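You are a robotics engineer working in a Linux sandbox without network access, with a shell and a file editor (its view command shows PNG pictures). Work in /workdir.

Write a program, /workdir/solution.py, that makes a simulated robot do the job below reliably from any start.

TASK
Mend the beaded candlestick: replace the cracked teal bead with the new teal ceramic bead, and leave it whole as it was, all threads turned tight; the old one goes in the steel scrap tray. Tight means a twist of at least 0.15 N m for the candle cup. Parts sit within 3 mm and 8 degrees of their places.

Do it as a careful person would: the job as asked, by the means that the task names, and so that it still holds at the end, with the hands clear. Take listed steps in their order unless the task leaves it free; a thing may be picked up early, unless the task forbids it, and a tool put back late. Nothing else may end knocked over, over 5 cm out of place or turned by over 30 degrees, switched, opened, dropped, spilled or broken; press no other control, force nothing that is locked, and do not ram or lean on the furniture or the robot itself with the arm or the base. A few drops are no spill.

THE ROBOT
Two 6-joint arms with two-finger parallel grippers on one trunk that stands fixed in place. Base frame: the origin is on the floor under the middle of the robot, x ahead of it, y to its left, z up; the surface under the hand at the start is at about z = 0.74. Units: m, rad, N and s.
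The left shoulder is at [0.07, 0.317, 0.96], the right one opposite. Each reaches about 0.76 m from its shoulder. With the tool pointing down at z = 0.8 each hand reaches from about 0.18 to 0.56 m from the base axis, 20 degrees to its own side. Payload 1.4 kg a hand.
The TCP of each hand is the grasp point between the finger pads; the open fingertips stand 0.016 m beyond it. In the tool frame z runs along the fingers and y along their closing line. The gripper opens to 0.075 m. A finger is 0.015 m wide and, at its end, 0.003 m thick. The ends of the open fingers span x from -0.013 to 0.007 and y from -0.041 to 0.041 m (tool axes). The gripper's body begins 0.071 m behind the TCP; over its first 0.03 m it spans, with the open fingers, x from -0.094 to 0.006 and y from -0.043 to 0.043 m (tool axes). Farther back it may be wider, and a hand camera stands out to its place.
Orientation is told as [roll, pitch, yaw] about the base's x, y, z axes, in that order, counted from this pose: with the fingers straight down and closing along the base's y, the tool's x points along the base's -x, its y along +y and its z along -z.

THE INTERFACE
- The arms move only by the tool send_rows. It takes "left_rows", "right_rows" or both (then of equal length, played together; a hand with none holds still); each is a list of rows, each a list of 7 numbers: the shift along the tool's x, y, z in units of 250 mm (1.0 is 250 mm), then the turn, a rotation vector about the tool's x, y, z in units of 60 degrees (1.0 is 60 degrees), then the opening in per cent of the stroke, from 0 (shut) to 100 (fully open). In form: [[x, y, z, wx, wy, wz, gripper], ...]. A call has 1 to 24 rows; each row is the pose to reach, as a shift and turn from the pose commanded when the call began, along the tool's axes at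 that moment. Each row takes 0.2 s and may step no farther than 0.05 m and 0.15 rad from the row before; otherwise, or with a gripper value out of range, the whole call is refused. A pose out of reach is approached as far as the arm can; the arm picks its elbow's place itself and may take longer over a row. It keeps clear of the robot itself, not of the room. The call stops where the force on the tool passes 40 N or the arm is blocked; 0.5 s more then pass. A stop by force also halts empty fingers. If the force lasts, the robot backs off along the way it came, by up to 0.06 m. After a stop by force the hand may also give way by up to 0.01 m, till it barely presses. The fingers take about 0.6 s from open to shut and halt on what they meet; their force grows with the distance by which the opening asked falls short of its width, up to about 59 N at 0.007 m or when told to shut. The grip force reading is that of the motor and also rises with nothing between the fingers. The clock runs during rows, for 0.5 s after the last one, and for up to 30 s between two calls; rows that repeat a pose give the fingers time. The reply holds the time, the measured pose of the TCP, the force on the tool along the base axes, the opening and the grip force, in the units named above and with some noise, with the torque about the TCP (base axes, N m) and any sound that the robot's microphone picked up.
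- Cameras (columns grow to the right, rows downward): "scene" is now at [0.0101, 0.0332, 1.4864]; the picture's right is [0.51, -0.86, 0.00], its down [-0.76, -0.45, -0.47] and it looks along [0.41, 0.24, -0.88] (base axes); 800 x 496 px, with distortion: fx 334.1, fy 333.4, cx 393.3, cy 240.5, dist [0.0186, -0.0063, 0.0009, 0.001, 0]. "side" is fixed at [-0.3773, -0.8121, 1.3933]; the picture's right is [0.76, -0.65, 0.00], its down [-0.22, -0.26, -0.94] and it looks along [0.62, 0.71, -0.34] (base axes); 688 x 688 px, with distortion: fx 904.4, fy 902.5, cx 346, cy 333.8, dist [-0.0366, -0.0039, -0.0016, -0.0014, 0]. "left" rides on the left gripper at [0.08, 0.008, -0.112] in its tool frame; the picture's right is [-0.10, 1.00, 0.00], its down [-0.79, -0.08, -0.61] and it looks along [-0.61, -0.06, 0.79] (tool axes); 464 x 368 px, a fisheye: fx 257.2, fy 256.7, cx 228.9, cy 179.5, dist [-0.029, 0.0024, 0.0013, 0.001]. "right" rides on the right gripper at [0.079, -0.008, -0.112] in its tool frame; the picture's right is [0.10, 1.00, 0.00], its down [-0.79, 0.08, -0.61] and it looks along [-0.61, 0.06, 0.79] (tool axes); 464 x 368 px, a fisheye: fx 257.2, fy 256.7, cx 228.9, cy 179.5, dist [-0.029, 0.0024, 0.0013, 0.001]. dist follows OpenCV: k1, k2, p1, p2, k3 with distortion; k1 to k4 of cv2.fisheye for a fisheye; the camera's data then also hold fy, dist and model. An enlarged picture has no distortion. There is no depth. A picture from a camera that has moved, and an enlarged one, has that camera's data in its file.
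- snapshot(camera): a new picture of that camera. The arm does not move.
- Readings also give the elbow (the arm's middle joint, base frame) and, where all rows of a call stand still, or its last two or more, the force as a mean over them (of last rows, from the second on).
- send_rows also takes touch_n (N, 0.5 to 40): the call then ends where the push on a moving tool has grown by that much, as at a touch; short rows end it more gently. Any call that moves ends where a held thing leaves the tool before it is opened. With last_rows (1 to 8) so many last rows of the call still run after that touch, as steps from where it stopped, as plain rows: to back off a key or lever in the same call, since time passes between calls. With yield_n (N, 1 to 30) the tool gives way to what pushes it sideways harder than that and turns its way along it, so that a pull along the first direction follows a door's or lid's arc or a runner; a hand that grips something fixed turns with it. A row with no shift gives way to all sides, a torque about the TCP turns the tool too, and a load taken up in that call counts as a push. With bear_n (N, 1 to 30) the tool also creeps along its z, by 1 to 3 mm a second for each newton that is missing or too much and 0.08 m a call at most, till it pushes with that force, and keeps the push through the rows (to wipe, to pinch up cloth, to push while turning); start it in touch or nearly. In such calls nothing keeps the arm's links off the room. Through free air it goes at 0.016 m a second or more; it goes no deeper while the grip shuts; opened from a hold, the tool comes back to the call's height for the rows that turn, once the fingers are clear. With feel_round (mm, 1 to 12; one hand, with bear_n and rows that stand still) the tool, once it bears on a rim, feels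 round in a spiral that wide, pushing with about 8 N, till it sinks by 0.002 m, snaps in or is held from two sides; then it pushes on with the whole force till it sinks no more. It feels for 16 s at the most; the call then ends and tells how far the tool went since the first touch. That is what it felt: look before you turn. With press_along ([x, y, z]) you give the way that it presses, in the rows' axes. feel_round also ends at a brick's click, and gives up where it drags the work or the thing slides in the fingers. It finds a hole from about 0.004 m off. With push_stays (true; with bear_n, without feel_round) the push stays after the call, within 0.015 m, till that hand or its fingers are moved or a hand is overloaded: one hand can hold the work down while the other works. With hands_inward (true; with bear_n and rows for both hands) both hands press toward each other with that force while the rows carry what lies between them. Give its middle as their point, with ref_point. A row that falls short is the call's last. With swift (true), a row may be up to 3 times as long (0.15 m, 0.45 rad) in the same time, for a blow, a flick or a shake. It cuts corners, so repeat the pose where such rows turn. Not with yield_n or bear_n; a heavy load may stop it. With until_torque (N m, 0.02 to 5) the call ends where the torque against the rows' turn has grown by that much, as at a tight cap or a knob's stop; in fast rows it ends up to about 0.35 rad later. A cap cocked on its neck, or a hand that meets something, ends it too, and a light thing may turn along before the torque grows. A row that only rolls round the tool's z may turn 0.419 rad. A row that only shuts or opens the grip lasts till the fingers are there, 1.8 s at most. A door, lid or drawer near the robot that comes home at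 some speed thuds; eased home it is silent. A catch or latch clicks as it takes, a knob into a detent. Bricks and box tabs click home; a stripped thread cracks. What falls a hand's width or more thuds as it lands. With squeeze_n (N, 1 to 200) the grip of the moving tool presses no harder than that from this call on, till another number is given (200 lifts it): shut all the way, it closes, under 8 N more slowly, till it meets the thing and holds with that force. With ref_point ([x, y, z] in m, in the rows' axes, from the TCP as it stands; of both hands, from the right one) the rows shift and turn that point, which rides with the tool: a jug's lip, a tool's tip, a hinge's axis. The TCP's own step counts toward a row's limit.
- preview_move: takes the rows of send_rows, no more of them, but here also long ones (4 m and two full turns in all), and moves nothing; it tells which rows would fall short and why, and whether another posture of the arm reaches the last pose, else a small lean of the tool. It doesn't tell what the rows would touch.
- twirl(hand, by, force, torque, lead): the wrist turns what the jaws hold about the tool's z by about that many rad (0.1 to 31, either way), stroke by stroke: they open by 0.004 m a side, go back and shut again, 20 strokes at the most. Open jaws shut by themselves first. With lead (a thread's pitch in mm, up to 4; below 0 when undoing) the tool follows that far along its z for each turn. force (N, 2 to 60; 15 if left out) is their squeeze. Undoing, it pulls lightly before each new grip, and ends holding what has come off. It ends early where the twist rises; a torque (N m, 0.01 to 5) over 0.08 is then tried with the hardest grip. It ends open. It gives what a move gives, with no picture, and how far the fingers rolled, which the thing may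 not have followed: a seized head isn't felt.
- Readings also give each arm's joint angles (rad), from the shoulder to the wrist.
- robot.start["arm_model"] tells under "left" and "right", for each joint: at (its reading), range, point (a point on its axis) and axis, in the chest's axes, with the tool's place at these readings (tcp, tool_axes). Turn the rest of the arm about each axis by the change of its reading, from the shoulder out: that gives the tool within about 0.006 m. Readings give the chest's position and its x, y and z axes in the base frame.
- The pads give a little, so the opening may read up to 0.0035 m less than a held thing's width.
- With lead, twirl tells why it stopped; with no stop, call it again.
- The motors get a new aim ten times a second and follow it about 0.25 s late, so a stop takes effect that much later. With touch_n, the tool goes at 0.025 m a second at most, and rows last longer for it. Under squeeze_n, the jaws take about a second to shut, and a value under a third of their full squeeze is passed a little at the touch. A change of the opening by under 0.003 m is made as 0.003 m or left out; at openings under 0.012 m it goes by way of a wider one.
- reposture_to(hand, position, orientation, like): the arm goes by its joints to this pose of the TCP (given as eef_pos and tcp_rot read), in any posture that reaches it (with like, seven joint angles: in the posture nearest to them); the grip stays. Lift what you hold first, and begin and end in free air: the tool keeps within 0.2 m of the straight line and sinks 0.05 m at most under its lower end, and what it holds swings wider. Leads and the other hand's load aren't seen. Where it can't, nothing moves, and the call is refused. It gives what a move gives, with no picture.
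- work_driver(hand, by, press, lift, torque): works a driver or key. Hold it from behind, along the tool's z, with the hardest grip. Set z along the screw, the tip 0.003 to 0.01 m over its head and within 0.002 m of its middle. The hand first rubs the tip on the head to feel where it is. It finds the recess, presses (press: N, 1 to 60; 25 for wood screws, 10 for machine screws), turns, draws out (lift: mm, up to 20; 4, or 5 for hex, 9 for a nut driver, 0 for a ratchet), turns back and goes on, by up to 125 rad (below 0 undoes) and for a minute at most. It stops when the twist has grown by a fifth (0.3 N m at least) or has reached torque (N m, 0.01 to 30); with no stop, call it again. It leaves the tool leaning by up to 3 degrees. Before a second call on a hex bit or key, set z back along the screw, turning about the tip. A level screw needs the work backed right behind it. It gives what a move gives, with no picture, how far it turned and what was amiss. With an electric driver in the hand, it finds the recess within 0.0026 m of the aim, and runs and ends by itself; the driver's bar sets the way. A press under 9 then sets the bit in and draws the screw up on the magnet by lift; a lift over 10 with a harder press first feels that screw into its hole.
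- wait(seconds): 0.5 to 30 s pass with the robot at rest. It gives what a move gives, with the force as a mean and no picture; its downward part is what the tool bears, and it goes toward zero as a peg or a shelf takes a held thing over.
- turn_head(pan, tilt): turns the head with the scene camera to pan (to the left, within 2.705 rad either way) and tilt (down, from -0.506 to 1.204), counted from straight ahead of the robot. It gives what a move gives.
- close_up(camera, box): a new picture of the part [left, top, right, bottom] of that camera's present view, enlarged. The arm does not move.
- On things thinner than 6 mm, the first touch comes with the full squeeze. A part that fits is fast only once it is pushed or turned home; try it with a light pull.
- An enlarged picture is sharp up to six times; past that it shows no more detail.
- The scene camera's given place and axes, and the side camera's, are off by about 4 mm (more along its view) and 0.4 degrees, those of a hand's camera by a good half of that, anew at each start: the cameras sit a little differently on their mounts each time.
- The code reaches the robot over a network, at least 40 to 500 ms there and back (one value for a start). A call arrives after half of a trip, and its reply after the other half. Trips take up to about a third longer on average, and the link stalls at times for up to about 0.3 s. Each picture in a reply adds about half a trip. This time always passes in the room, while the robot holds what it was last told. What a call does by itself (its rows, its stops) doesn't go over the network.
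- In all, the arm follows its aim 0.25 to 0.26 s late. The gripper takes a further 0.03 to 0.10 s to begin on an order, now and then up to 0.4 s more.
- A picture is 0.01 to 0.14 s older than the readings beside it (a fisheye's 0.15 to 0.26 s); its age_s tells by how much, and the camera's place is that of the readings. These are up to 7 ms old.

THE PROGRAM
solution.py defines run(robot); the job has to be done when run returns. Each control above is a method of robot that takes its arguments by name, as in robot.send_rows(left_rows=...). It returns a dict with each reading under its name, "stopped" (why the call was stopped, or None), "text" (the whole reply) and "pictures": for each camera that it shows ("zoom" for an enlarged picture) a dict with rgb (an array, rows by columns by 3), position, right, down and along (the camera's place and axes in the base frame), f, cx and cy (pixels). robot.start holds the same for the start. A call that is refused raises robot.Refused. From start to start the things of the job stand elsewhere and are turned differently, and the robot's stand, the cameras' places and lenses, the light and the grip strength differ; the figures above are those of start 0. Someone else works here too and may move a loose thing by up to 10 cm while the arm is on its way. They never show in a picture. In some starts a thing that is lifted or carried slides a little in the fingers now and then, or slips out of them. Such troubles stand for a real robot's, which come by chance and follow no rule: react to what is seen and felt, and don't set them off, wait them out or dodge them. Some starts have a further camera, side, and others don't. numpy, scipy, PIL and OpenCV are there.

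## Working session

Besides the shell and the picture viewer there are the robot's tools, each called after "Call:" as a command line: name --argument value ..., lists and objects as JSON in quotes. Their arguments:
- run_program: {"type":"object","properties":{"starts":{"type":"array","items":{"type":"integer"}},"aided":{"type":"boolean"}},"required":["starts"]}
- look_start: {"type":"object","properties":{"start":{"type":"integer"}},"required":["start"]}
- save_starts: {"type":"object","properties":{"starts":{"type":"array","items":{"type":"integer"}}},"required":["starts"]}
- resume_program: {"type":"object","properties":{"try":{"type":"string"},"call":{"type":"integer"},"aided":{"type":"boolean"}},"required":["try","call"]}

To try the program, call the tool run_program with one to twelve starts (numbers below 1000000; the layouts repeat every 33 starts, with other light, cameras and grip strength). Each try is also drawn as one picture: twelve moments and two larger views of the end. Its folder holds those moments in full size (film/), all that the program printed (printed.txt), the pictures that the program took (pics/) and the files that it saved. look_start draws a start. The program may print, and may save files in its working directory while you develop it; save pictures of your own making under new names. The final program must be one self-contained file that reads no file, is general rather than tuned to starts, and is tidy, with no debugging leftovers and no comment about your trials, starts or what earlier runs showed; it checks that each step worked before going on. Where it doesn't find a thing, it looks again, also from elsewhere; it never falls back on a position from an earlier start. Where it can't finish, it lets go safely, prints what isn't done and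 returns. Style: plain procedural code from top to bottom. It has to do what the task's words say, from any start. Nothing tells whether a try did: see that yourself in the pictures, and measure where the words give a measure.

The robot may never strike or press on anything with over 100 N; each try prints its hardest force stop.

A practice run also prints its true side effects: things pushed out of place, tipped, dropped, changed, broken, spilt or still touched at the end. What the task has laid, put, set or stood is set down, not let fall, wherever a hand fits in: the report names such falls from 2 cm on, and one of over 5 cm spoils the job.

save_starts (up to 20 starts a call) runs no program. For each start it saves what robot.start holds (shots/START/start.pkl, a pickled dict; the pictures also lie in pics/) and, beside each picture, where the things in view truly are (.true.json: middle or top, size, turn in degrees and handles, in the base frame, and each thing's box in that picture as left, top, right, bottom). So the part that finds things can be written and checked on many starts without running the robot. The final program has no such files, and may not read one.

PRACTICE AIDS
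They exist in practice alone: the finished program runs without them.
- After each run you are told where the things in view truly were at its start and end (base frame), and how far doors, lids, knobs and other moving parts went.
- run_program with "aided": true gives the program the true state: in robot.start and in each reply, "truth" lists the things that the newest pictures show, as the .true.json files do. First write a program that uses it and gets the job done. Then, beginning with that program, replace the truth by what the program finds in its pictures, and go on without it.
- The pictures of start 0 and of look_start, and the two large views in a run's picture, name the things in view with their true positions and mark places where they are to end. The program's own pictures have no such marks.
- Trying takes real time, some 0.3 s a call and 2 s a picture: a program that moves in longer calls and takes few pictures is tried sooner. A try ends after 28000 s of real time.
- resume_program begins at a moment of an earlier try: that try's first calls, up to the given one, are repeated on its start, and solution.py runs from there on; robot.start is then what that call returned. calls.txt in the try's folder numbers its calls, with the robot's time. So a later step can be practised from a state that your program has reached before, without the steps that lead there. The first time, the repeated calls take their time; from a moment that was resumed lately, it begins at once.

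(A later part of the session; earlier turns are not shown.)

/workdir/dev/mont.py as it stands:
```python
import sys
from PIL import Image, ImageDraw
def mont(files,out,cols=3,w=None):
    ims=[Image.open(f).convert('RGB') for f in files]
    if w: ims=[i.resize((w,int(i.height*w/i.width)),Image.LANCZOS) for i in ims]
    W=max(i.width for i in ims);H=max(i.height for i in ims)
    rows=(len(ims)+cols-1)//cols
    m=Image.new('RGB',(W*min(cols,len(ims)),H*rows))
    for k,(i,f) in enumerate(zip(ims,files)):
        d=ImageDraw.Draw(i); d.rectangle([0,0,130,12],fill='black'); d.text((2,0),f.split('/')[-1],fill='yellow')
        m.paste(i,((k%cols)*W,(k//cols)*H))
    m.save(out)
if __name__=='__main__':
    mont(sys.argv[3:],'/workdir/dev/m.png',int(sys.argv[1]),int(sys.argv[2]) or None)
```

```bash
cd /workdir; cat dev/src/5_steps.py; cat dev/dbg.py; cat dev/bad.py
```

```text
# ---------------------------------------------------------------- picking and placing

LEANS = (0.0, 0.15, 0.3, 0.45, 0.6)


def open_gap(name):
    return min(PARTS[name].width + 0.018, STROKE)


def pick_up(arm, name, axes):
    """Take an upright part from the table, homing in on it with the hand's camera."""
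    job, part, shape = arm.job, PARTS[name], part_shape(name)
    dbg.log('== pick', name, np.round(job.loose[name] * 1000), np.round(yaw_and_lean(axes), 2))  #DEV
    take_turn(arm)
    place = job.loose[name]
    travel(arm, grip_point(place, part.tip, axes) + UP * HOVER, axes, open_gap(name))
    if arm.tips is None:
        find_fingertips(arm)
    for reach, height in ((0.025, 0.012), (0.006, 0.0)):
        pic = hand_zoom(arm, extent(shape, place), reach)
        found = fit(pic, shape, place, reach=reach, rise=0.002 if arm.sightings else 0.008, tilt=0.03)
        dbg.log('   at', np.round(found.place * 1000, 1), np.round(np.degrees(found.axes[:2, 2]), 1))  #DEV
        if not is_part(pic, name, found):
            raise Mishap(f"the {name} part is not where it was")
        place = found.place
        goal = grip_point(place, part.tip, axes) + UP * height
        if apart(goal, pose(arm)[0]) > 0.004:
            move(arm, np.r_[goal[:2], pose(arm)[0][2]], axes)
        settle(arm, goal, axes, 0.004 if height else 0.0015)
    shut(arm, name, place, 20 if name == "old" else 30)
    del job.loose[name]


def set_down(arm, place, axes):
    """Stand the held part on a place, lowering it until it bears there."""
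    job, name = arm.job, arm.held
    dbg.log('== set', name, np.round(place * 1000), np.round(yaw_and_lean(axes), 2))  #DEV
    travel(arm, grip_point(place, PARTS[name].tip, axes) + UP * HOVER, axes)
    see_held(arm, hand_zoom(arm, held_extent(arm), 0.008))
    points = held_extent(arm)
    goal = pose(arm)[0] + place - np.r_[points.mean(0)[:2], points[:, 2].min()]
    move(arm, goal + UP * 0.008, axes)
    move(arm, goal - UP * 0.001, axes, 0.004)
    job.loose[name] = place
    release(arm, PARTS[name].width + 0.012)
    move(arm, goal + UP * 0.05, axes, 0.015)


def park(arm):
    """Stand the held part on a free place near the candlestick, where the same hand can take it again."""
    job, name = arm.job, arm.held

    def cost(places):
        distance, from_stick = polar(arm, places)[1], apart(places, job.stick)
        crowding = sum(np.maximum(0, 0.1 - apart(places, other)) for other in job.loose.values())
        awkward = np.maximum(0, distance - WORK_RADIUS) + np.maximum(0, 0.3 - distance)
        return np.where((from_stick > 0.11) & (distance < 0.47), from_stick + 3 * crowding + 2 * awkward, np.inf)

    for place in free_places(job, PARTS[name].radius, cost, ()):
        axes = best_grip(arm, [place], PARTS[name].tip, open_gap(name), ())
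        if axes is not None:
            return set_down(arm, place, axes)
    raise Stuck(f"there is no room to set the {name} part down")


def hand_over(giver, taker, lean, taker_leans):
    """Stand the held part where the other arm can take it."""
    job, name = giver.job, giver.held

    def cost(places):
        distances = np.array([polar(arm, places)[1] for arm in (giver, taker)])
        return np.where(apart(places, job.stick) > 0.1, np.maximum(distances, 0.38).sum(0) + distances.max(0), np.inf)

    for place in free_places(job, PARTS[name].radius, cost, ()):
        axes = best_grip(giver, [place], PARTS[name].tip, open_gap(name), (), (lean,))
        if axes is not None and best_grip(taker, [place], PARTS[name].tip, open_gap(name), (), taker_leans) is not None:
            return set_down(giver, place, axes)
    raise Stuck(f"there is no place where both hands reach the {name} part")


def pick_up_somehow(job, name, arms):
    """Take a loose part with the first of these arms that can, leaning the hand if need be."""
    for arm in arms:
        axes = best_grip(arm, [job.loose[name]], PARTS[name].tip, open_gap(name), (name,), LEANS)
        if axes is not None:
            pick_up(arm, name, axes)
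            return arm, yaw_and_lean(axes)[1]
    raise Stuck(f"no hand reaches the {name} part")


def tray_place(arm):
    """A place in the tray and tool axes with which this arm gets the old bead there, or None."""
    middle, tray_axes = arm.job.tray
    toward = tray_axes.T @ np.r_[arm.points[0, :2] - middle[:2], 0]
    for room in ([0, 0, 0], [0.02, 0.012, 0]):
        place = middle + tray_axes @ np.clip(toward, np.negative(room), room) + UP * 0.004
        axes = best_grip(arm, [place], PARTS["old"].tip, open_gap("old"), ("tray", "old"), LEANS[:3])
        if axes is not None:
            return place, axes
    return None


def put_in_tray(arm):
    """Set the held bead down in the tray, or where the other arm can take it there."""
    job = arm.job
    if tray_place(arm) is None:
        other, = [a for a in job.arms if a is not arm]
        return hand_over(arm, other, round(yaw_and_lean(pose(arm)[1])[1], 1), LEANS)
    place, axes = tray_place(arm)
    travel(arm, way_up(arm, grip_point(place, PARTS["old"].tip, axes))[1], axes)
    pic = hand_zoom(arm, extent(tray_shape(), *job.tray), 0.02)
    found = fit(pic, tray_shape(), *job.tray, reach=0.025, rise=0.004, tilt=0.02, spin=0.1, spread=10)
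    dbg.log('   tray', np.round(found.place * 1000, 1), '%.2f' % found.score)  #DEV
    if found.score < 0.35:
        raise Mishap("the tray is not where it was")
    set_down(arm, place + np.r_[(found.place - job.tray[0])[:2], 0], axes)
    del job.loose["old"]


def discard(job):
    """Take the old bead from the table to the tray, with the arm nearest to the tray if it can."""
    arm, _ = pick_up_somehow(job, "old", sorted(job.arms, key=lambda a: polar(a, job.tray[0])[1]))
    put_in_tray(arm)


# ---------------------------------------------------------------- the whole candlestick

def cup_grip(arm, places):
    job = arm.job
    axes = best_grip(arm, places, seat(job.stack[:-1]) + PARTS["cup"].tip, open_gap("cup"), ("stick",), LEANS)
    if axes is None:
        raise Stuck("the hand does not reach the candlestick")
    return axes


def shift_stick(arm, goal):
    """Carry the whole candlestick by its cup, just clear of the table."""
    job = arm.job
    dbg.log('== shift stick', np.round(job.stick * 1000), np.round(goal * 1000))  #DEV
    take_turn(arm)
    axes, cup_base = cup_grip(arm, [job.stick, goal]), seat(job.stack[:-1])
    tip = cup_base + PARTS["cup"].tip + 0.001
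    travel(arm, grip_point(job.stick, tip, axes) + UP * 0.04, axes, STROKE)
    if arm.tips is None:
        find_fingertips(arm)
    for height in (0.012, 0.0):
        found = look_at_whole_stick(arm)[1]
        cup = found.place + found.axes[:, 2] * cup_base
        job.stick = cup - UP * cup_base
        settle(arm, grip_point(job.stick, tip, axes) + UP * height, axes, 0.004 if height else 0.0015)
    shut(arm, "cup", cup, 45)
    start, shift = pose(arm)[0], np.r_[(goal - job.stick)[:2], 0]
    try:
        move(arm, start + UP * 0.012, axes, 0.004)
        move(arm, start + shift + UP * 0.009, axes, 0.01)
        move(arm, start + shift - UP * 0.001, axes, 0.003)
    finally:
        job.stick = job.stick + np.r_[(pose(arm)[0] - start)[:2], 0]
        release(arm, STROKE)
    move(arm, start + shift + UP * 0.04, axes, 0.015)
    found = look_at_whole_stick(arm)[1]
    job.stick = found.place + (found.axes[:, 2] - UP) * cup_base


def bring_near(arm):
    """Bring the candlestick to where the upright hand can work over it."""
    job = arm.job

    def cost(places):
        distance = polar(arm, places)[1]
        crowding = sum(np.maximum(0, 0.13 - apart(places, other)) for other in job.loose.values())
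        return np.where((distance < WORK_RADIUS - 0.015) & (distance > 0.27), apart(places, job.stick) + crowding, np.inf)

    columns = obstacles(job, ("stick",))
    for place in free_places(job, 0.05, cost, ("stick",)):
        way = np.linspace(job.stick, place, 12)[2:]
        if (apart(way[:, None], columns) - columns[:, 2]).min() > 0.06:
            return shift_stick(arm, place)
    raise Stuck("there is no room for the candlestick within reach")


def learn_arm(arm):
    """Calibrate the arm on the candlestick, seen with the wrist rolled three ways."""
    job = arm.job
    take_turn(arm)
    arm.sightings = []
    for twist in (0.0, 1.1, -1.1):
        travel(arm, job.stick + UP * 0.215, facing(polar(arm, job.stick)[0] + twist), STROKE)
        if arm.tips is None:
            find_fingertips(arm)
        pic, found = look_at_whole_stick(arm)
        point = found.place + 0.12 * found.axes[:, 2] - pic["position"]
        arm.sightings.append((read_pose(arm), camera_axes(pic) @ point, camera_axes(pic) @ found.axes[:, 2]))
        job.stick, misfit = calibrate(arm)
    if arm.tips is None or misfit > 2:
        arm.offsets, arm.sightings, arm.tips = np.zeros(6), [], None
        raise Mishap("the views of the candlestick do not agree")
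    job.table = job.stick[2]


# ---------------------------------------------------------------- on the rod

def over_rod(arm, twist=0.0):
    """Tool axes for work on the rod."""
    return facing(polar(arm, arm.job.stick)[0] + twist)


def see_top_part(arm, name, height, reach=0.008):
    """Look at the candlestick and at the part whose base is at about this height on its rod."""
    job = arm.job
    stick = extent(stick_shape([]), job.stick)
    pic = hand_zoom(arm, np.r_[stick, extent(part_shape(name), job.stick + UP * height)], reach)
    foot = see_stick(arm, pic, reach, raised(PARTS[name].solids, height))
    found = fit(pic, part_shape(name), foot + UP * height, reach=0.005, tilt=0.01)
    dbg.log('   top', name, np.round((found.place - foot) * 1000, 2), 'expected %.1f' % (height * 1000))  #DEV
    return found.place if is_part(pic, name, found) and apart(found.place, foot) < 0.004 else None


def see_cup(arm, height, reach=0.008):
    """The cup's place on the rod, and its height over the foot's base."""
    place = see_top_part(arm, "cup", height, reach)
    if place is None:
        raise Mishap("the cup is not on the rod")
    return place, place[2] - arm.job.stick[2]


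def twist_to(arm, tcp, twist, rise=0.0, step=0.2, **options):
    """Roll the hand about the upright through tcp. Returns whether it was stopped early."""
    start, end = yaw_and_lean(pose(arm)[1])[0], polar(arm, tcp)[0] + twist
    count = int(np.clip(np.ceil(abs(end - start) / step), 1, 24))
    end = start + np.clip(end - start, -count * step, count * step)
    stopped = play(arm, [(tcp + UP * rise * k / count, facing(start + (end - start) * k / count))
                         for k in range(1, count + 1)], **options)
    if "bear_n" in options and not stopped:
        play(arm, [pose(arm)] * 5, bear_n=1)
    return stopped


def regrip_cup(arm, twist, height, squeeze):
    """Let the cup go, roll the wrist back and take it anew. Returns the cup's height on the rod."""
    job, tip = arm.job, PARTS["cup"].tip
    if arm.held:
        release(arm, open_gap("cup"))
        clear = grip_point(job.stick + UP * height, tip + 0.005, FINGERS_DOWN)
        move(arm, clear)
        twist_to(arm, clear, twist, step=0.3, swift=True)
    else:
        take_turn(arm)
        travel(arm, job.stick + UP * CRUISE, over_rod(arm, twist), STROKE)
        place, height = see_cup(arm, height, 0.025)
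        move(arm, grip_point(place, tip + 0.005, FINGERS_DOWN), over_rod(arm, twist), 0.015)
    place, height = see_cup(arm, height)
    move(arm, grip_point(place, tip, FINGERS_DOWN), over_rod(arm, twist))
    shut(arm, "cup", place, squeeze)
    return height


def unscrew_cup(arm):
    """Undo the cup stroke by stroke until it lifts off. The first stroke presses the foot onto the table."""
    job, lead = arm.job, PITCH * HALF_TWIST / np.pi
    heights = [seat(job.stack[:-1])]
    for stroke in range(24):
        heights.append(regrip_cup(arm, -HALF_TWIST, heights[-1], 50))
        tcp, loose = pose(arm)[0], heights[-1] > heights[1] + 0.0002 or heights[-1] > THREAD_START - 0.003
        dbg.log('unscrew', stroke, '%.2f' % (heights[-1] * 1000), loose)  #DEV
        stopped = twist_to(arm, tcp, HALF_TWIST, lead, **({"until_torque": 0.08} if loose else {"bear_n": 15}))
        stalled = loose and heights[-1] < heights[-2] + 0.2 * lead
        if (stopped or stalled or heights[-1] + lead > THREAD_START - 0.0001) and lifts_off(arm, heights[-1] + lead):
            return
    raise Stuck("the cup does not come off")


def lifts_off(arm, height):
    """Try the cup with a light pull. If the foot would come along, set it back."""
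    start = pose(arm)[0]
    move(arm, start + UP * 0.008, step=0.003)
    if pose(arm)[0][2] > start[2] + 0.004:
        place = see_top_part(arm, "cup", height + 0.006)
        if place is not None and place[2] - arm.job.stick[2] > height + 0.003:
            return True
    move(arm, pose(arm)[0] - UP * 0.008, step=0.003)
    return False


def grip_on_rod(arm, name):
    """Take the top bead of the stack, low ones so high up that the rod stays clear of the palm."""
    job, axes = arm.job, over_rod(arm)
    height = seat(job.stack[:-1])
    tip = max(PARTS[name].tip, ROD_TOP - PALM - FINGERTIP - height + 0.001)
    take_turn(arm)
    travel(arm, job.stick + UP * 0.19, axes, open_gap(name))
    for reach, above in ((0.025, 0.012), (0.006, 0.0)):
        place = see_top_part(arm, name, height, reach)
        if place is None:
            raise Mishap(f"the {name} part is not on the rod")
        place[2] = job.stick[2] + height
        if apart(place, pose(arm)[0]) > 0.004:
            move(arm, np.r_[place[:2], pose(arm)[0][2]], axes)
        settle(arm, grip_point(place, tip, axes) + UP * above, axes, 0.004 if above else 0.0015)
    shut(arm, name, place, 20 if name == "old" else 30)


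def take_off(arm):
    """Take the top part off the rod and put it by."""
    job, name = arm.job, arm.job.stack[-1]
    dbg.log('== take off', name)  #DEV
    if name == "cup":
        unscrew_cup(arm)
    else:
        grip_on_rod(arm, name)
    job.stack.pop()
    move(arm, np.r_[pose(arm)[0][:2], job.table + CRUISE - 0.005], step=0.012)
    if name == "old":
        put_in_tray(arm)
    else:
        park(arm)


def see_over_rod(arm):
    """How far the held part's base is from the top of the rod."""
    job = arm.job
    pic = hand_zoom(arm, np.r_[extent(stick_shape([]), job.stick), held_extent(arm)], 0.012)
    found = see_held(arm, pic)
    if found is None or found.axes[2, 2] < np.cos(0.1):
        raise Mishap(f"the {arm.held} part does not sit straight in the fingers")
    grown = [s + [0.003, 0] for s in PARTS[arm.held].solids]
    foot = see_stick(arm, pic, 0.015, raised(grown, found.place[2] - job.stick[2]))
    dbg.log('   over', np.round((found.place - foot - UP * ROD_TOP) * 1000, 1))  #DEV
    return found.place - foot - UP * ROD_TOP


def onto_rod(arm, axes, depth):
    """Line the held part up over the rod and lower it by so much onto it."""
    job = arm.job
    travel(arm, job.stick + UP * (ROD_TOP + 0.014) - axes @ arm.grasp[0], axes)
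    for nudge in (0.0, 0.0, 0.0015, -0.0015):
        aim = axes[:, 0] * nudge + UP * 0.006
        for _ in range(4):
            miss = see_over_rod(arm) - aim
            if np.linalg.norm(miss[:2]) < 0.001 and abs(miss[2]) < 0.009:
                break
            move(arm, pose(arm)[0] - miss, axes)
            miss = np.zeros(3)
        hover = pose(arm)[0] - miss
        move(arm, hover - UP * (0.006 + depth), axes, 0.003)
        miss = see_over_rod(arm)
        if miss[2] < -0.003:
            return miss
        move(arm, hover + UP * 0.003, axes)
    raise Mishap(f"the {arm.held} part does not go onto the rod")


def fetch(arm, name):
    """Take a loose part with the hand upright, first having it brought nearer if that is needed."""
    job, part = arm.job, PARTS[name]
    other, = [a for a in job.arms if a is not arm]
    for _ in range(2):
        axes = best_grip(arm, [job.loose[name]], part.tip, open_gap(name), (name,))
        if axes is not None:
            return pick_up(arm, name, axes)
        carrier, lean = pick_up_somehow(job, name, (arm, other))
        hand_over(carrier, arm, lean, (0.0,))
    raise Stuck(f"the upright hand does not reach the {name} part")


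def put_on(arm, name):
    """Fetch a part and lower it down the rod to its seat; the cup stays in the hand, on its thread."""
    job = arm.job
    fetch(arm, name)
    dbg.log('== put on', name)  #DEV
    if name == "cup":
        onto_rod(arm, over_rod(arm, HALF_TWIST), ROD_TOP - THREAD_START + 0.001)
        job.stack.append(name)
        return
    axes, height = over_rod(arm), seat(job.stack)
    miss = onto_rod(arm, axes, 0.008)
    goal = pose(arm)[0] - miss + UP * (height - ROD_TOP)
    goal[2] = max(goal[2], job.stick[2] + ROD_TOP - PALM)
    move(arm, goal + UP * 0.004, axes, 0.012)
    move(arm, goal, axes, 0.004)
    release(arm, PARTS[name].width + 0.012)
    job.stack.append(name)
    move(arm, np.r_[goal[:2], job.table + 0.19], axes, 0.02)
    place = see_top_part(arm, name, height)
    if place is None or abs(place[2] - job.stick[2] - height) > 0.004:
        raise Stuck(f"the {name} part has not come to its seat")


def screw_tight(arm):
    """Run the cup down its thread, and tighten it while pressing the foot onto the table."""
    job, lead = arm.job, PITCH * HALF_TWIST / np.pi
    home, heights = seat(job.stack[:-1]), [THREAD_START]
    for stroke in range(30):
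        if stroke or not arm.held:
            heights.append(regrip_cup(arm, HALF_TWIST, heights[-1], 50))
        dbg.log('screw', stroke, '%.2f' % (heights[-1] * 1000))  #DEV
        if len(heights) > 5 and heights[-1] > heights[-5] - lead:
            raise Stuck("the cup does not run down its thread")
        tcp = pose(arm)[0]
        if heights[-1] > home + lead + 0.0007:
            twist_to(arm, tcp, -HALF_TWIST, -lead - 0.0005, until_torque=0.15)
        elif twist_to(arm, tcp, -HALF_TWIST, -lead, 0.1, until_torque=TIGHT, bear_n=18) and is_tight(arm, home):
            release(arm, open_gap("cup"))
            move(arm, job.stick + UP * CRUISE, step=0.015)
            return
    raise Stuck("the cup does not get tight")


def is_tight(arm, home):
    """With a new grip, a tight cup at its seat stops a slow turn almost at once."""
    height = regrip_cup(arm, 0.6, home, 50)
    start = yaw_and_lean(pose(arm)[1])[0]
    stopped = twist_to(arm, pose(arm)[0], -0.6, step=0.05, until_torque=TIGHT - 0.05, bear_n=18)
    dbg.log('tight?', '%.2f' % (height * 1000), stopped, 'turned %.2f' % (start - yaw_and_lean(pose(arm)[1])[0]))  #DEV
    return stopped and abs(height - home) < 0.0012


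# ---------------------------------------------------------------- the job

def recover(job):
    """After a mishap: empty the hands, and look afresh where everything is."""
    lost = None
    for arm in job.arms:
        name = arm.held
        if name == "cup" and name in job.stack:
            release(arm, STROKE)
        elif name and not holds(arm):
            lost, job.loose[name] = name, np.r_[pose(arm)[0][:2], job.table]
            release(arm, open_gap(name))
        if apart(pose(arm)[0], job.stick) < 0.03:
            move(arm, np.r_[pose(arm)[0][:2], job.table + CRUISE], step=0.012)
        if arm.held:
            park(arm)
    if lost and apart(job.loose[lost], job.stick) < 0.03 and is_on_top(job.worker, lost):
        job.stack.append(lost)
        del job.loose[lost]
    find_things(job, list(job.loose))


def is_on_top(arm, name):
    """Whether this part sits on the rod, next above the known stack."""
    job = arm.job
    height = THREAD_START if name == "cup" else seat(job.stack)
    take_turn(arm)
    travel(arm, job.stick + UP * CRUISE, over_rod(arm), STROKE)
    place = see_top_part(arm, name, height, 0.025)
    return place is not None and abs(place[2] - job.stick[2] - height) < 0.004


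def attempt(job, step, *arguments):
    """Do a step. Returns whether it worked; after a mishap, things are made ready for another try."""
    try:
        step(*arguments)
        return True
    except Mishap as mishap:
        print(f"Trying again: {mishap}.")
        dbg.log('!! MISHAP', mishap)  #DEV
        job.mishaps += 1
        if job.mishaps > 12:
            raise Stuck(str(mishap))
        recover(job)
        return False


def mend(job):
    find_things(job, ["new"])
    arm = job.worker = min(job.arms, key=lambda a: polar(a, job.stick)[1])
    home = job.stick
    while not arm.sightings:
        if polar(arm, job.stick)[1] > WORK_RADIUS:
            attempt(job, bring_near, arm)
        elif not attempt(job, learn_arm, arm):
            arm.sightings = []
    while "old" in job.stack:
        attempt(job, take_off, arm)
    while "old" in job.loose:
        attempt(job, discard, job)
    while job.stack != MENDED:
        attempt(job, put_on, arm, MENDED[len(job.stack)])
    while not attempt(job, screw_tight, arm):
        pass
    dbg.measure_twist(job, arm, globals())  #DEV
    while apart(job.stick, home) > 0.02:
        attempt(job, shift_stick, arm, np.r_[home[:2], job.table])
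    survey(job)


def run(robot):
    job = new_job(robot)
    try:
        mend(job)
        print("Done.")
    except Stuck as trouble:
        print(f"Not done: {trouble}.")
        dbg.log('!! STUCK', trouble)  #DEV
        dbg.aftermath(job, globals())  #DEV
"""Development logging only."""
import numpy as np, cv2, os, sys, pickle, time
cv2.setNumThreads(1)
LIVE=os.path.exists('.link')
LOG=open('log.txt','w') if LIVE else sys.stdout
FITS=open('fits.pkl','wb') if LIVE else None
np.set_printoptions(suppress=True,linewidth=200,precision=4)
N=dict(calls=0,pics=0,t=0,last={},fit=0); T0=time.time(); KEEP=[]
def log(*a): print(*a,file=LOG,flush=True)
def called(job,control,reply):
    if time.time()-T0>2400 or reply.get('t',0)>1500: log('WATCHDOG'); raise SystemExit('watchdog')
    N['calls']+=1; N['t']=reply.get('t',0); N['pics']+=len(reply.get('pictures') or {})
    for p in (reply.get('pictures') or {}).values(): p['call']=N['calls']
    if reply.get('pictures'):
        for t in reply.get('truth') or []:
            if 'centre' not in t or t['name'] in('leaflet',): continue
            k=t['name']+(' hi' if t['name']=='brass spacer' and not 0.79<t['centre'][2]<0.796 else ''); v=(np.array(t['centre']),t['tilt'],t['yaw']); o=N['last'].get(k)
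            if o is None or np.linalg.norm(v[0]-o[0])>0.006 or abs(v[1]-o[1])>2 or (k in('candlestick foot','candle cup') and abs(v[2]-o[2])>4):
                log('      TRUE',k,v[0],'tilt',v[1],'yaw',v[2]); N['last'][k]=v
def moved(arm,now,goal,reply,options):
    p,R=now; n=arm.name; extra=[l for l in reply['text'].split('\n') if not l.startswith(('left','right','chest','head','t:','stopped','truth'))]
    log('    #%d t%.0f %s p%s e%s a%.1f y%.0f F%s Tz%.2f g%.1f/%.0f %s %s %s'%(N['calls'],N['t'],n[0],np.round(p*1000,1),np.round((p-goal[0])*1000,1),np.degrees(np.linalg.norm(R[:,2]-goal[1][:,2])),np.degrees(np.arctan2(-R[0,1],R[1,1])),np.round(reply[n+'_wrist_force']).astype(int),reply[n+'_wrist_torque'][2],reply[n+'_finger_gap']*1000,reply[n+'_finger_force'],options or '',(reply['stopped'] or '')[:300],extra or ''))
    if np.linalg.norm(p-goal[0])>0.015: log('  TEXT',[l for l in reply['text'].split('\n') if not l.startswith(('left_','right_','chest','head','t:','truth'))])
def fitted(pic,shape,guess,guess_axes,found,pixels,worth,reach,rise,tilt):
    rec=dict(call=pic.get('call'),pic={k:v for k,v in pic.items() if isinstance(k,str) and k!='rgb'},shape=shape,guess=guess,guess_axes=guess_axes,place=found.place,axes=found.axes,score=found.score,pixels=pixels.astype(np.float32),worth=worth.astype(np.float32),reach=reach,rise=rise,tilt=tilt)
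    if FITS: pickle.dump(rec,FITS); FITS.flush()
    else: KEEP.append(rec)
def surveyed(job):
    v=job.view; o=v.top.copy(); o[~v.bench]=o[~v.bench]//2+np.uint8([0,0,100]); o[v.bench&~v.wood]=o[v.bench&~v.wood]//2+np.uint8([127,0,127])
    for x,y,h in v.tall: o[int(round((x-.15)/.0025)),int(round((y+.7)/.0025))]=(255,0,0)
    N['map']=o[::-1,::-1]
    if LIVE: cv2.imwrite('map%d.png'%N['calls'],np.r_[v.top[::-1,::-1],o[::-1,::-1]][...,::-1]); log('survey real %.0f cpu %.0f'%(time.time()-T0,time.process_time()))
def aftermath(job,g):
    try:
        for a in job.arms: g['call'](job,'snapshot',camera=a.name)
        if not any(a.held for a in job.arms): g['survey'](job)
    except Exception as e: log('aftermath',e)

MEASURE=False
def measure_twist(job,arm,g):
    if not MEASURE: return
    h=g['regrip_cup'](arm,-0.3,0.143,50); tcp=g['pose'](arm)[0]; T=[]
    g['play'](arm,[g['pose'](arm)]*8,bear_n=18)
    for k in range(14):
        p,R=g['pose'](arm); y=g['yaw_and_lean'](R)[0]
        r=g['call'](job,'send_rows',**{arm.name+'_rows':[[0,0,0,0,0,-0.07,0]]*3}); T.append((round(np.degrees(g['yaw_and_lean'](g['pose'](arm)[1])[0]),1),r[arm.name+'_wrist_torque'][2],r[arm.name+'_wrist_force'][2]))
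    log('UNDO',' '.join('%.0f:%.2f(%.0f)'%t for t in T))
    g['play'](arm,[g['pose'](arm)]*5,bear_n=1)
    g['release'](arm,0.047); g['move'](arm,job.stick+g['UP']*0.21)
    g['screw_tight'](arm)
import re,sys,numpy as np
for f in sys.argv[1:]:
    print('==',f); ctx=''
    for l in open(f+'/log.txt'):
        if l.startswith(('==','!!','screw','unscrew','tight')): ctx=l.strip()[:40]
        if l.startswith('!!'): print(l.strip())
        m=re.search(r'#(\d+) t(\d+) . p\[(.*?)\] e\[(.*?)\] a(\S+) y(\S+) F\[(.*?)\]',l)
        if m:
            e=np.array(m.group(4).split(),float); F=np.array(m.group(7).split(),float)
            if np.linalg.norm(e)>7 or np.linalg.norm(F)>12 or float(m.group(5))>2.5: print(ctx,'|',l.strip()[:260])
```

```bash
cd /workdir; cat dev/showfit.py; ls runs | tail -30; nproc; free -g
```

```text
"""showfit.py run:call[:k] ... -> dev/m.png with guess (red) and result (green) outlines"""
import sys,pickle,cv2,numpy as np
sys.path.insert(0,'/workdir/dev')
import main as M
from PIL import Image
def load(run):
    out=[]
    with open('/workdir/runs/%s/fits.pkl'%run,'rb') as f:
        while True:
            try: out.append(pickle.load(f))
            except Exception: break
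    return out
def pic_of(run,rec):
    import glob
    calls=[l.split() for l in open('/workdir/runs/%s/calls.txt'%run) if l[0].isdigit()]
    k=sum(c[3] in('close_up','snapshot') for c in calls[:rec['call']])
    c=sorted([f for f in glob.glob('/workdir/runs/%s/pics/*.png'%run) if '/000_' not in f],key=lambda f:int(f.split('/')[-1].split('_')[0]))[k-1:]
    p=dict(rec['pic']); p['rgb']=np.array(Image.open(c[0]).convert('RGB')); return p
if __name__=='__main__':
    tiles=[]; cache={}
    for a in sys.argv[1:]:
        run,call=a.split(':')[:2]; call=int(call)
        recs=[r for r in cache.setdefault(run,None) or load(run) if r['call']==call]
        if not recs: print('none',a); continue
        p=pic_of(run,recs[0]); im=p['rgb'].copy()
        for r in recs:
            o,_=M.outline(p,r['shape'],r['guess'],r['guess_axes'])
            for u,v in M.project(p,o+r['guess'])[::2]: cv2.circle(im,(int(u),int(v)),0,(255,0,0),-1)
            for (u,v),w in zip(r['pixels'],r['worth']): cv2.circle(im,(int(u),int(v)),1,(0,255,0) if w>0.4 else (255,0,255),-1)
        im=cv2.resize(im,(464,464)); cv2.putText(im,a+' '+' '.join('%.2f'%r['score'] for r in recs),(4,14),0,0.45,(255,255,0),1); tiles.append(im)
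    n=min(4,len(tiles)); tiles+=[np.zeros_like(tiles[0])]*(-len(tiles)%n)
    Image.fromarray(np.vstack([np.hstack(tiles[i:i+n]) for i in range(0,len(tiles),n)])).save('/workdir/dev/m.png')
009_start1
010_start1
011_start1
012_start1
013_start1
014_start1
015_start1
016_start0
016_start1
016_start16
016_start23
016_start28
016_start7
017_start0
017_start1
017_start16
017_start7
018_start13
018_start2
018_start25
018_start27
018_start28
018_start3
018_start30
018_start4
018_start5
018_start6
018_start7
018_start9
019_start6
2
               total        used        free      shared  buff/cache   available
Mem:               3           0           3           0           0           3
Swap:              0           0           0
```

View /workdir/start0/pics/000_scene.png

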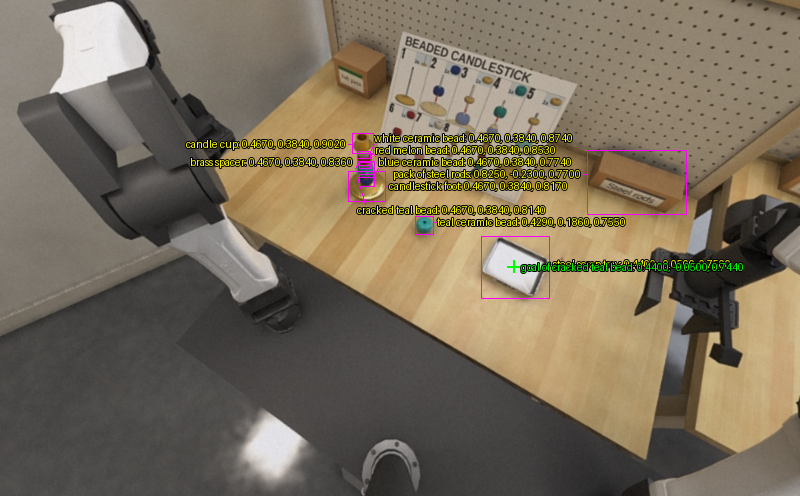

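```bash
cd /workdir; for s in 2 3 7 13 25; do echo "=== $s"; grep -a -n -B7 -A14 'left the tool' runs/018_start$s/log.txt | cut -c1-230 | head -50; done
```

```text
=== 2
218-   is red score 0.73 colour 0.93
219-    #131 t244 l p[415.4 249.1 870.4] e[-0.7  0.1 -1.2] a0.2 y-8 F[0 0 2] Tz0.02 g53.6/0   
220-   stick [415.6 248.3 738.9] 0.64
221-   top red [  0.05  -0.11 102.18] expected 102.0
222-   is red score 0.72 colour 0.95
223-    #133 t246 l p[416.8 248.8 859.8] e[ 1.2  0.6 -0.1] a0.2 y-8 F[-1  1  2] Tz0.00 g53.6/0   
224-    #134 t248 l p[416.5 248.9 859.4] e[-0.3  0.1 -0.4] a0.1 y-8 F[ 1 -1  2] Tz0.02 g33.3/30 {'squeeze_n': 30}  
225:    #135 t249 l p[416.2 248.4 900.3] e[ -0.3  -0.5 -43.4] a0.0 y-8 F[ 0  0 -1] Tz0.02 g16.6/0  stopped in row 5 (left hand): the held thing left the tool; the commanded pose is now the measured one 
226-t: 248.8
227-left_eef_pos: [0.4099, 0.2474, 0.9001]
228-left_tcp_rot: [-0.015, 0.032, -0.157]
229-left_wrist_force: [-0.2, -0.2, -0.8]
230-left_wrist_torque: [-0.02, -0.05, 0.02]
231-left_finger_gap: 0.0166
232-left_finger_force: 0.0
233-left_joint angles: [0.143, 0.548, 0.0, 1.449, 1.178, 1.557, -0.014]
234-left_elbow: [0.2161, 0.2772, 1.1851]
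235-right_eef_pos: [0.15, -0.5296, 1.0001]
236-right_tcp_rot: [-0.003, -0.002, 0.002]
237-right_wrist_force: [-0.3, 0.1, -0.2]
238-right_wrist_torque: [0.01, 0.0, 0.0]
239-right_finger_gap: 0.0749
=== 3
251-    #145 t264 l p[290.8 142.3 848.7] e[ 0.8 -0.9  1.6] a0.3 y-34 F[0 0 2] Tz0.02 g61.1/0   
252-   stick [290.4 143.2 741.2] 0.65
253-   top old [ 0.03  0.06 58.46] expected 59.0
254-   is old score 0.68 colour 0.98
255-    #147 t266 l p[290.2 143.9 832.4] e[-0.2  0.7 -2.3] a0.1 y-34 F[-3  1  1] Tz0.03 g61.1/0   
256-    #148 t267 l p[290.2 143.7 834.1] e[-0.2  0.4 -0.6] a0.4 y-34 F[ 1 -1 -2] Tz0.00 g61.1/0   
257-    #149 t269 l p[290.  143.4 834.5] e[-0.1 -0.3  0.4] a0.3 y-34 F[0 0 0] Tz0.02 g42.2/17 {'squeeze_n': 20}  
258:    #150 t272 l p[289.9 143.6 934.5] e[ -0.1   0.2 -11.8] a0.1 y-35 F[-3  1 -1] Tz0.02 g30.3/0  stopped in row 9 (left hand): the held thing left the tool; the commanded pose is now the measured one 
259-!! MISHAP the hand was stopped on its way
260-    #151 t273 l p[290.3 143.3 950. ] e[ 0.3 -0.3 -1.3] a0.1 y-35 F[-2  2 -2] Tz-0.01 g14.1/0   
261-== set old [225. -55. 741.] [-1.54  0.  ]
262-    #152 t276 l p[224.4 -53.7 826.6] e[-0.6  1.3  1.7] a0.4 y-88 F[1 0 0] Tz0.01 g0.7/0   
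=== 7
589-   is old score 0.61 colour 0.98
590-    #366 t645 r p[378.3 -55.7 820.2] e[ 0.7 -1.6 -1. ] a0.2 y36 F[1 0 0] Tz0.07 g61.6/0   
591-    #367 t646 r p[376.9 -54.3 775.8] e[-0.7 -0.2  1. ] a0.4 y36 F[-2 -2  2] Tz-0.03 g61.6/0   
592-   at [374.3 -54.3 739.4] [ 0.1 -0.2]
593-   is old score 0.52 colour 0.98
594-    #369 t648 r p[374.8 -53.6 763.9] e[0.5 0.7 1. ] a0.3 y36 F[1 0 2] Tz0.06 g61.6/0   
595-    #370 t650 r p[375.1 -53.6 763.7] e[ 0.3  0.  -0.2] a0.0 y36 F[0 1 2] Tz-0.02 g41.9/20 {'squeeze_n': 20}  
596:    #371 t653 r p[375.8 -54.5 919.4] e[-38.3  48.8 -29.8] a16.9 y36 F[ 0 -1  1] Tz0.00 g14.6/0  stopped in row 5 (right hand): the held thing left the tool; the commanded pose is now the measured one 
597-t: 652.9
598-left_eef_pos: [0.1515, 0.5333, 0.9992]
599-left_tcp_rot: [0.005, -0.016, -0.019]
600-left_wrist_force: [-0.8, -0.1, -0.5]
601-left_wrist_torque: [0.03, 0.01, -0.02]
602-left_finger_gap: 0.0551
603-left_finger_force: 0.0
604-left_joint angles: [-1.049, -0.023, 0.0, 1.768, 1.382, 1.56, -1.068]
605-left_elbow: [0.067, 0.312, 1.2242]
606-right_eef_pos: [0.3758, -0.0545, 0.9194]
607-right_tcp_rot: [0.002, -0.005, 0.625]
608-right_wrist_force: [0.1, -0.7, 0.6]
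609-right_wrist_torque: [-0.01, -0.03, 0.0]
610-right_finger_gap: 0.0146
=== 13
447-   is old score 0.63 colour 0.99
448-    #262 t467 r p[378.4 -57.9 822.1] e[ 0.2 -0.1 -0.6] a0.1 y36 F[-4 -3  1] Tz0.07 g61.2/0   
449-    #263 t468 r p[377.2 -57.4 775.7] e[-1.   0.4  0.5] a0.1 y36 F[2 1 1] Tz0.02 g61.2/0   
450-   at [375.8 -54.6 740.8] [ 0.2 -0.4]
451-   is old score 0.60 colour 0.99
452-    #265 t470 r p[375.1 -55.6 763.9] e[-0.7 -1.  -0.4] a0.5 y36 F[-3 -2  1] Tz0.02 g61.2/0   
453-    #266 t472 r p[375.3 -55.  763. ] e[ 0.2  0.6 -0.9] a0.2 y36 F[-2 -2  0] Tz0.00 g42.2/17 {'squeeze_n': 20}  
454:    #267 t475 r p[378.9 -60.3 949.3] e[-43.   57.7   0.1] a15.8 y36 F[-2 -1  0] Tz0.06 g24.8/0  stopped in row 6 (right hand): the held thing left the tool; the commanded pose is now the measured one 
455-t: 474.6
456-left_eef_pos: [0.1483, 0.5261, 0.9969]
457-left_tcp_rot: [-0.017, 0.007, -0.003]
458-left_wrist_force: [1.5, 0.6, 0.1]
459-left_wrist_torque: [0.02, 0.02, 0.0]
460-left_finger_gap: 0.0551
461-left_finger_force: 0.1
462-left_joint angles: [-1.044, -0.021, 0.0, 1.78, 1.401, 1.567, -1.047]
463-left_elbow: [0.0671, 0.313, 1.2241]
464-right_eef_pos: [0.3789, -0.0603, 0.9493]
465-right_tcp_rot: [-0.003, -0.023, 0.62]
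466-right_wrist_force: [-2.1, -1.0, -0.1]
467-right_wrist_torque: [0.03, -0.02, 0.06]
468-right_finger_gap: 0.0248
=== 25
291-    #173 t376 r p[520.3 107.3 834.1] e[-0.6  0.4 -1.4] a0.2 y41 F[-6 -6  0] Tz0.01 g61.6/0   
292-    #174 t378 r p[520.3 106.3 782.4] e[-0.6 -0.6 -1.8] a0.3 y41 F[6 5 0] Tz0.00 g61.6/0   
293-   at [527.6 111.7 744.6] [-0.3 -0.3]
294-   is new score 0.43 colour 0.96
295-    #176 t380 r p[521.9 106.9 774.1] e[-0.9 -0.6  0.6] a0.1 y41 F[-6 -4  1] Tz-0.02 g61.6/0   
296-    #177 t382 r p[522.4 107.1 773. ] e[ 0.5  0.2 -1.1] a0.0 y41 F[-1 -1  1] Tz-0.01 g41.0/28 {'squeeze_n': 30}  
297-== set new [ 225. -415.  740.] [-1.41  0.6 ]
298:    #178 t386 r p[429.8  25.  905.2] e[143.9 400.8 -45.2] a48.7 y41 F[0 1 0] Tz-0.02 g0.0/11  stopped in row 6 (right hand): the held thing left the tool; the commanded pose is now the measured one 
299-t: 385.9
300-left_eef_pos: [0.1507, 0.5297, 0.9985]
301-left_tcp_rot: [0.0, 0.0, -0.002]
302-left_wrist_force: [0.5, 1.0, 0.5]
303-left_wrist_torque: [-0.05, 0.0, 0.03]
304-left_finger_gap: 0.0749
305-left_finger_force: 0.0
306-left_joint angles: [-1.04, -0.021, 0.0, 1.773, 1.389, 1.569, -1.042]
307-left_elbow: [0.0667, 0.3119, 1.2241]
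308-right_eef_pos: [0.4341, 0.0342, 0.9098]
309-right_tcp_rot: [0.019, -0.642, 0.735]
310-right_wrist_force: [0.0, 1.0, 0.0]
311-right_wrist_torque: [-0.01, 0.0, -0.02]
312-right_finger_gap: 0.0
```

```bash
cd /workdir; ls runs/018_start13 runs/018_start13/film; cat runs/018_start13/printed.txt | tail -5; for s in 2 3 4 5 6 7 9 13 25 27 28; do echo "== $s: $(grep -a -c '' runs/018_start$s/log.txt) $(tail -1 runs/018_start$s/calls.txt | cut -c1-60)"; grep -a '^!!' runs/018_start$s/log.txt | head -8; done; grep -a -l 'left the tool' runs/*/log.txt
```

```text
runs/018_start13:
calls.txt
film
film.png
fits.pkl
log.txt
map197.png
map224.png
map251.png
map5.png
pics
printed.txt
solution.py

runs/018_start13/film:
00_0s.png
01_23s.png
02_48s.png
03_76s.png
04_107s.png
05_138s.png
06_166s.png
07_216s.png
08_270s.png
09_339s.png
10_411s.png
11_477s.png
    if play(arm, path, gaps[:-1] + [arm.gap if gap is None else gap]):
       ~~~~^^^^^^^^^^^^^^^^^^^^^^^^^^^^^^^^^^^^^^^^^^^^^^^^^^^^^^^^^^
  File "solution.py", line 452, in play
    raise Mishap(f"the {arm.held} part is not in the fingers")
<run_path>.Mishap: the old part is not in the fingers
== 2: 246 136 250.5 s send_rows
!! MISHAP the fingers missed the cup part
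!! MISHAP the hand was stopped on its way
== 3: 262 152 276.5 s send_rows
!! MISHAP the hand was stopped on its way
== 4: 598 362 604.4 s snapshot
== 5: 160 111 208.6 s snapshot
!! MISHAP the candlestick is not where it was
!! MISHAP the candlestick is not where it was
!! MISHAP the candlestick is not where it was
!! MISHAP the candlestick is not where it was
!! MISHAP the candlestick is not where it was
!! MISHAP the candlestick is not where it was
!! MISHAP the candlestick is not where it was
!! MISHAP the candlestick is not where it was
== 6: 831 372 645.5 s snapshot
!! MISHAP the hand fell short of its aim
!! MISHAP the hand fell short of its aim
!! MISHAP the hand fell short of its aim
!! MISHAP the hand fell short of its aim
!! MISHAP the hand fell short of its aim
!! MISHAP the hand fell short of its aim
!! MISHAP the hand fell short of its aim
!! MISHAP the hand fell short of its aim
== 7: 618 372 655.2 s send_rows
!! MISHAP the tray is not where it was
!! MISHAP the tray is not where it was
!! MISHAP the tray is not where it was
!! MISHAP the tray is not where it was
!! MISHAP the tray is not where it was
!! MISHAP the tray is not where it was
!! MISHAP the tray is not where it was
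!! MISHAP the hand was stopped on its way
== 9: 171 126 265.6 s snapshot
!! MISHAP the candlestick is not where it was
!! MISHAP the candlestick is not where it was
!! MISHAP the candlestick is not where it was
!! MISHAP the candlestick is not where it was
!! MISHAP the candlestick is not where it was
!! MISHAP the candlestick is not where it was
!! MISHAP the candlestick is not where it was
!! MISHAP the candlestick is not where it was
== 13: 476 268 476.6 s send_rows
!! MISHAP the tray is not where it was
!! MISHAP the tray is not where it was
!! MISHAP the tray is not where it was
!! MISHAP the hand was stopped on its way
== 25: 363 209 431.2 s snapshot
!! MISHAP the new part is not in the fingers
!! STUCK the candlestick, the tray or a loose part is nowhere to be seen
== 27: 769 465 765.2 s snapshot
!! MISHAP the fingers missed the cup part
== 28: 468 292 478.9 s snapshot
!! MISHAP the old part is not where it was
!! STUCK the candlestick, the tray or a loose part is nowhere to be seen
runs/018_start13/log.txt
runs/018_start2/log.txt
runs/018_start25/log.txt
runs/018_start3/log.txt
runs/018_start7/log.txt
```

```bash
cd /workdir; python3 dev/mont.py 3 600 runs/018_start13/film/11_*.png runs/018_start7/film/11_*.png runs/018_start25/film/11_*.png runs/018_start3/film/11_*.png runs/018_start2/film/11_*.png runs/018_start6/film/11_*.png; grep -a -n 'tray' runs/018_start13/log.txt | head -20; grep -a -n 'tray' runs/018_start7/log.txt | head -12
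```

```text
15:spot tray [549.  -54.1 740. ] 90.0 0.94
22:      TRUE steel scrap tray [ 0.54 -0.05  0.75] tilt 0 yaw -90.0
330:   tray [542.9 -41.4 739.3] 0.32
331:!! MISHAP the tray is not where it was
346:spot tray [549.  -54.1 739.2] 90.0 0.94
372:   tray [543.  -41.2 738.3] 0.33
373:!! MISHAP the tray is not where it was
388:spot tray [549.  -54.1 739.2] 90.0 0.94
414:   tray [543.2 -41.6 737.8] 0.34
415:!! MISHAP the tray is not where it was
430:spot tray [549.  -54.1 739.2] 90.0 0.94
15:spot tray [529.3 -39.4 740. ] 150.0 0.96
22:      TRUE steel scrap tray [ 0.518 -0.039  0.75 ] tilt 0 yaw -35.0
301:   tray [528.3 -28.7 741.5] 0.32
302:!! MISHAP the tray is not where it was
317:spot tray [529.3 -39.4 739.2] 150.0 0.96
343:   tray [530.4 -28.4 740.2] 0.32
344:!! MISHAP the tray is not where it was
359:spot tray [529.3 -39.4 739.2] 150.0 0.96
386:   tray [529.6 -28.5 741. ] 0.32
387:!! MISHAP the tray is not where it was
402:spot tray [529.3 -39.4 739.2] 150.0 0.96
428:   tray [528.9 -28.5 740.8] 0.33
```

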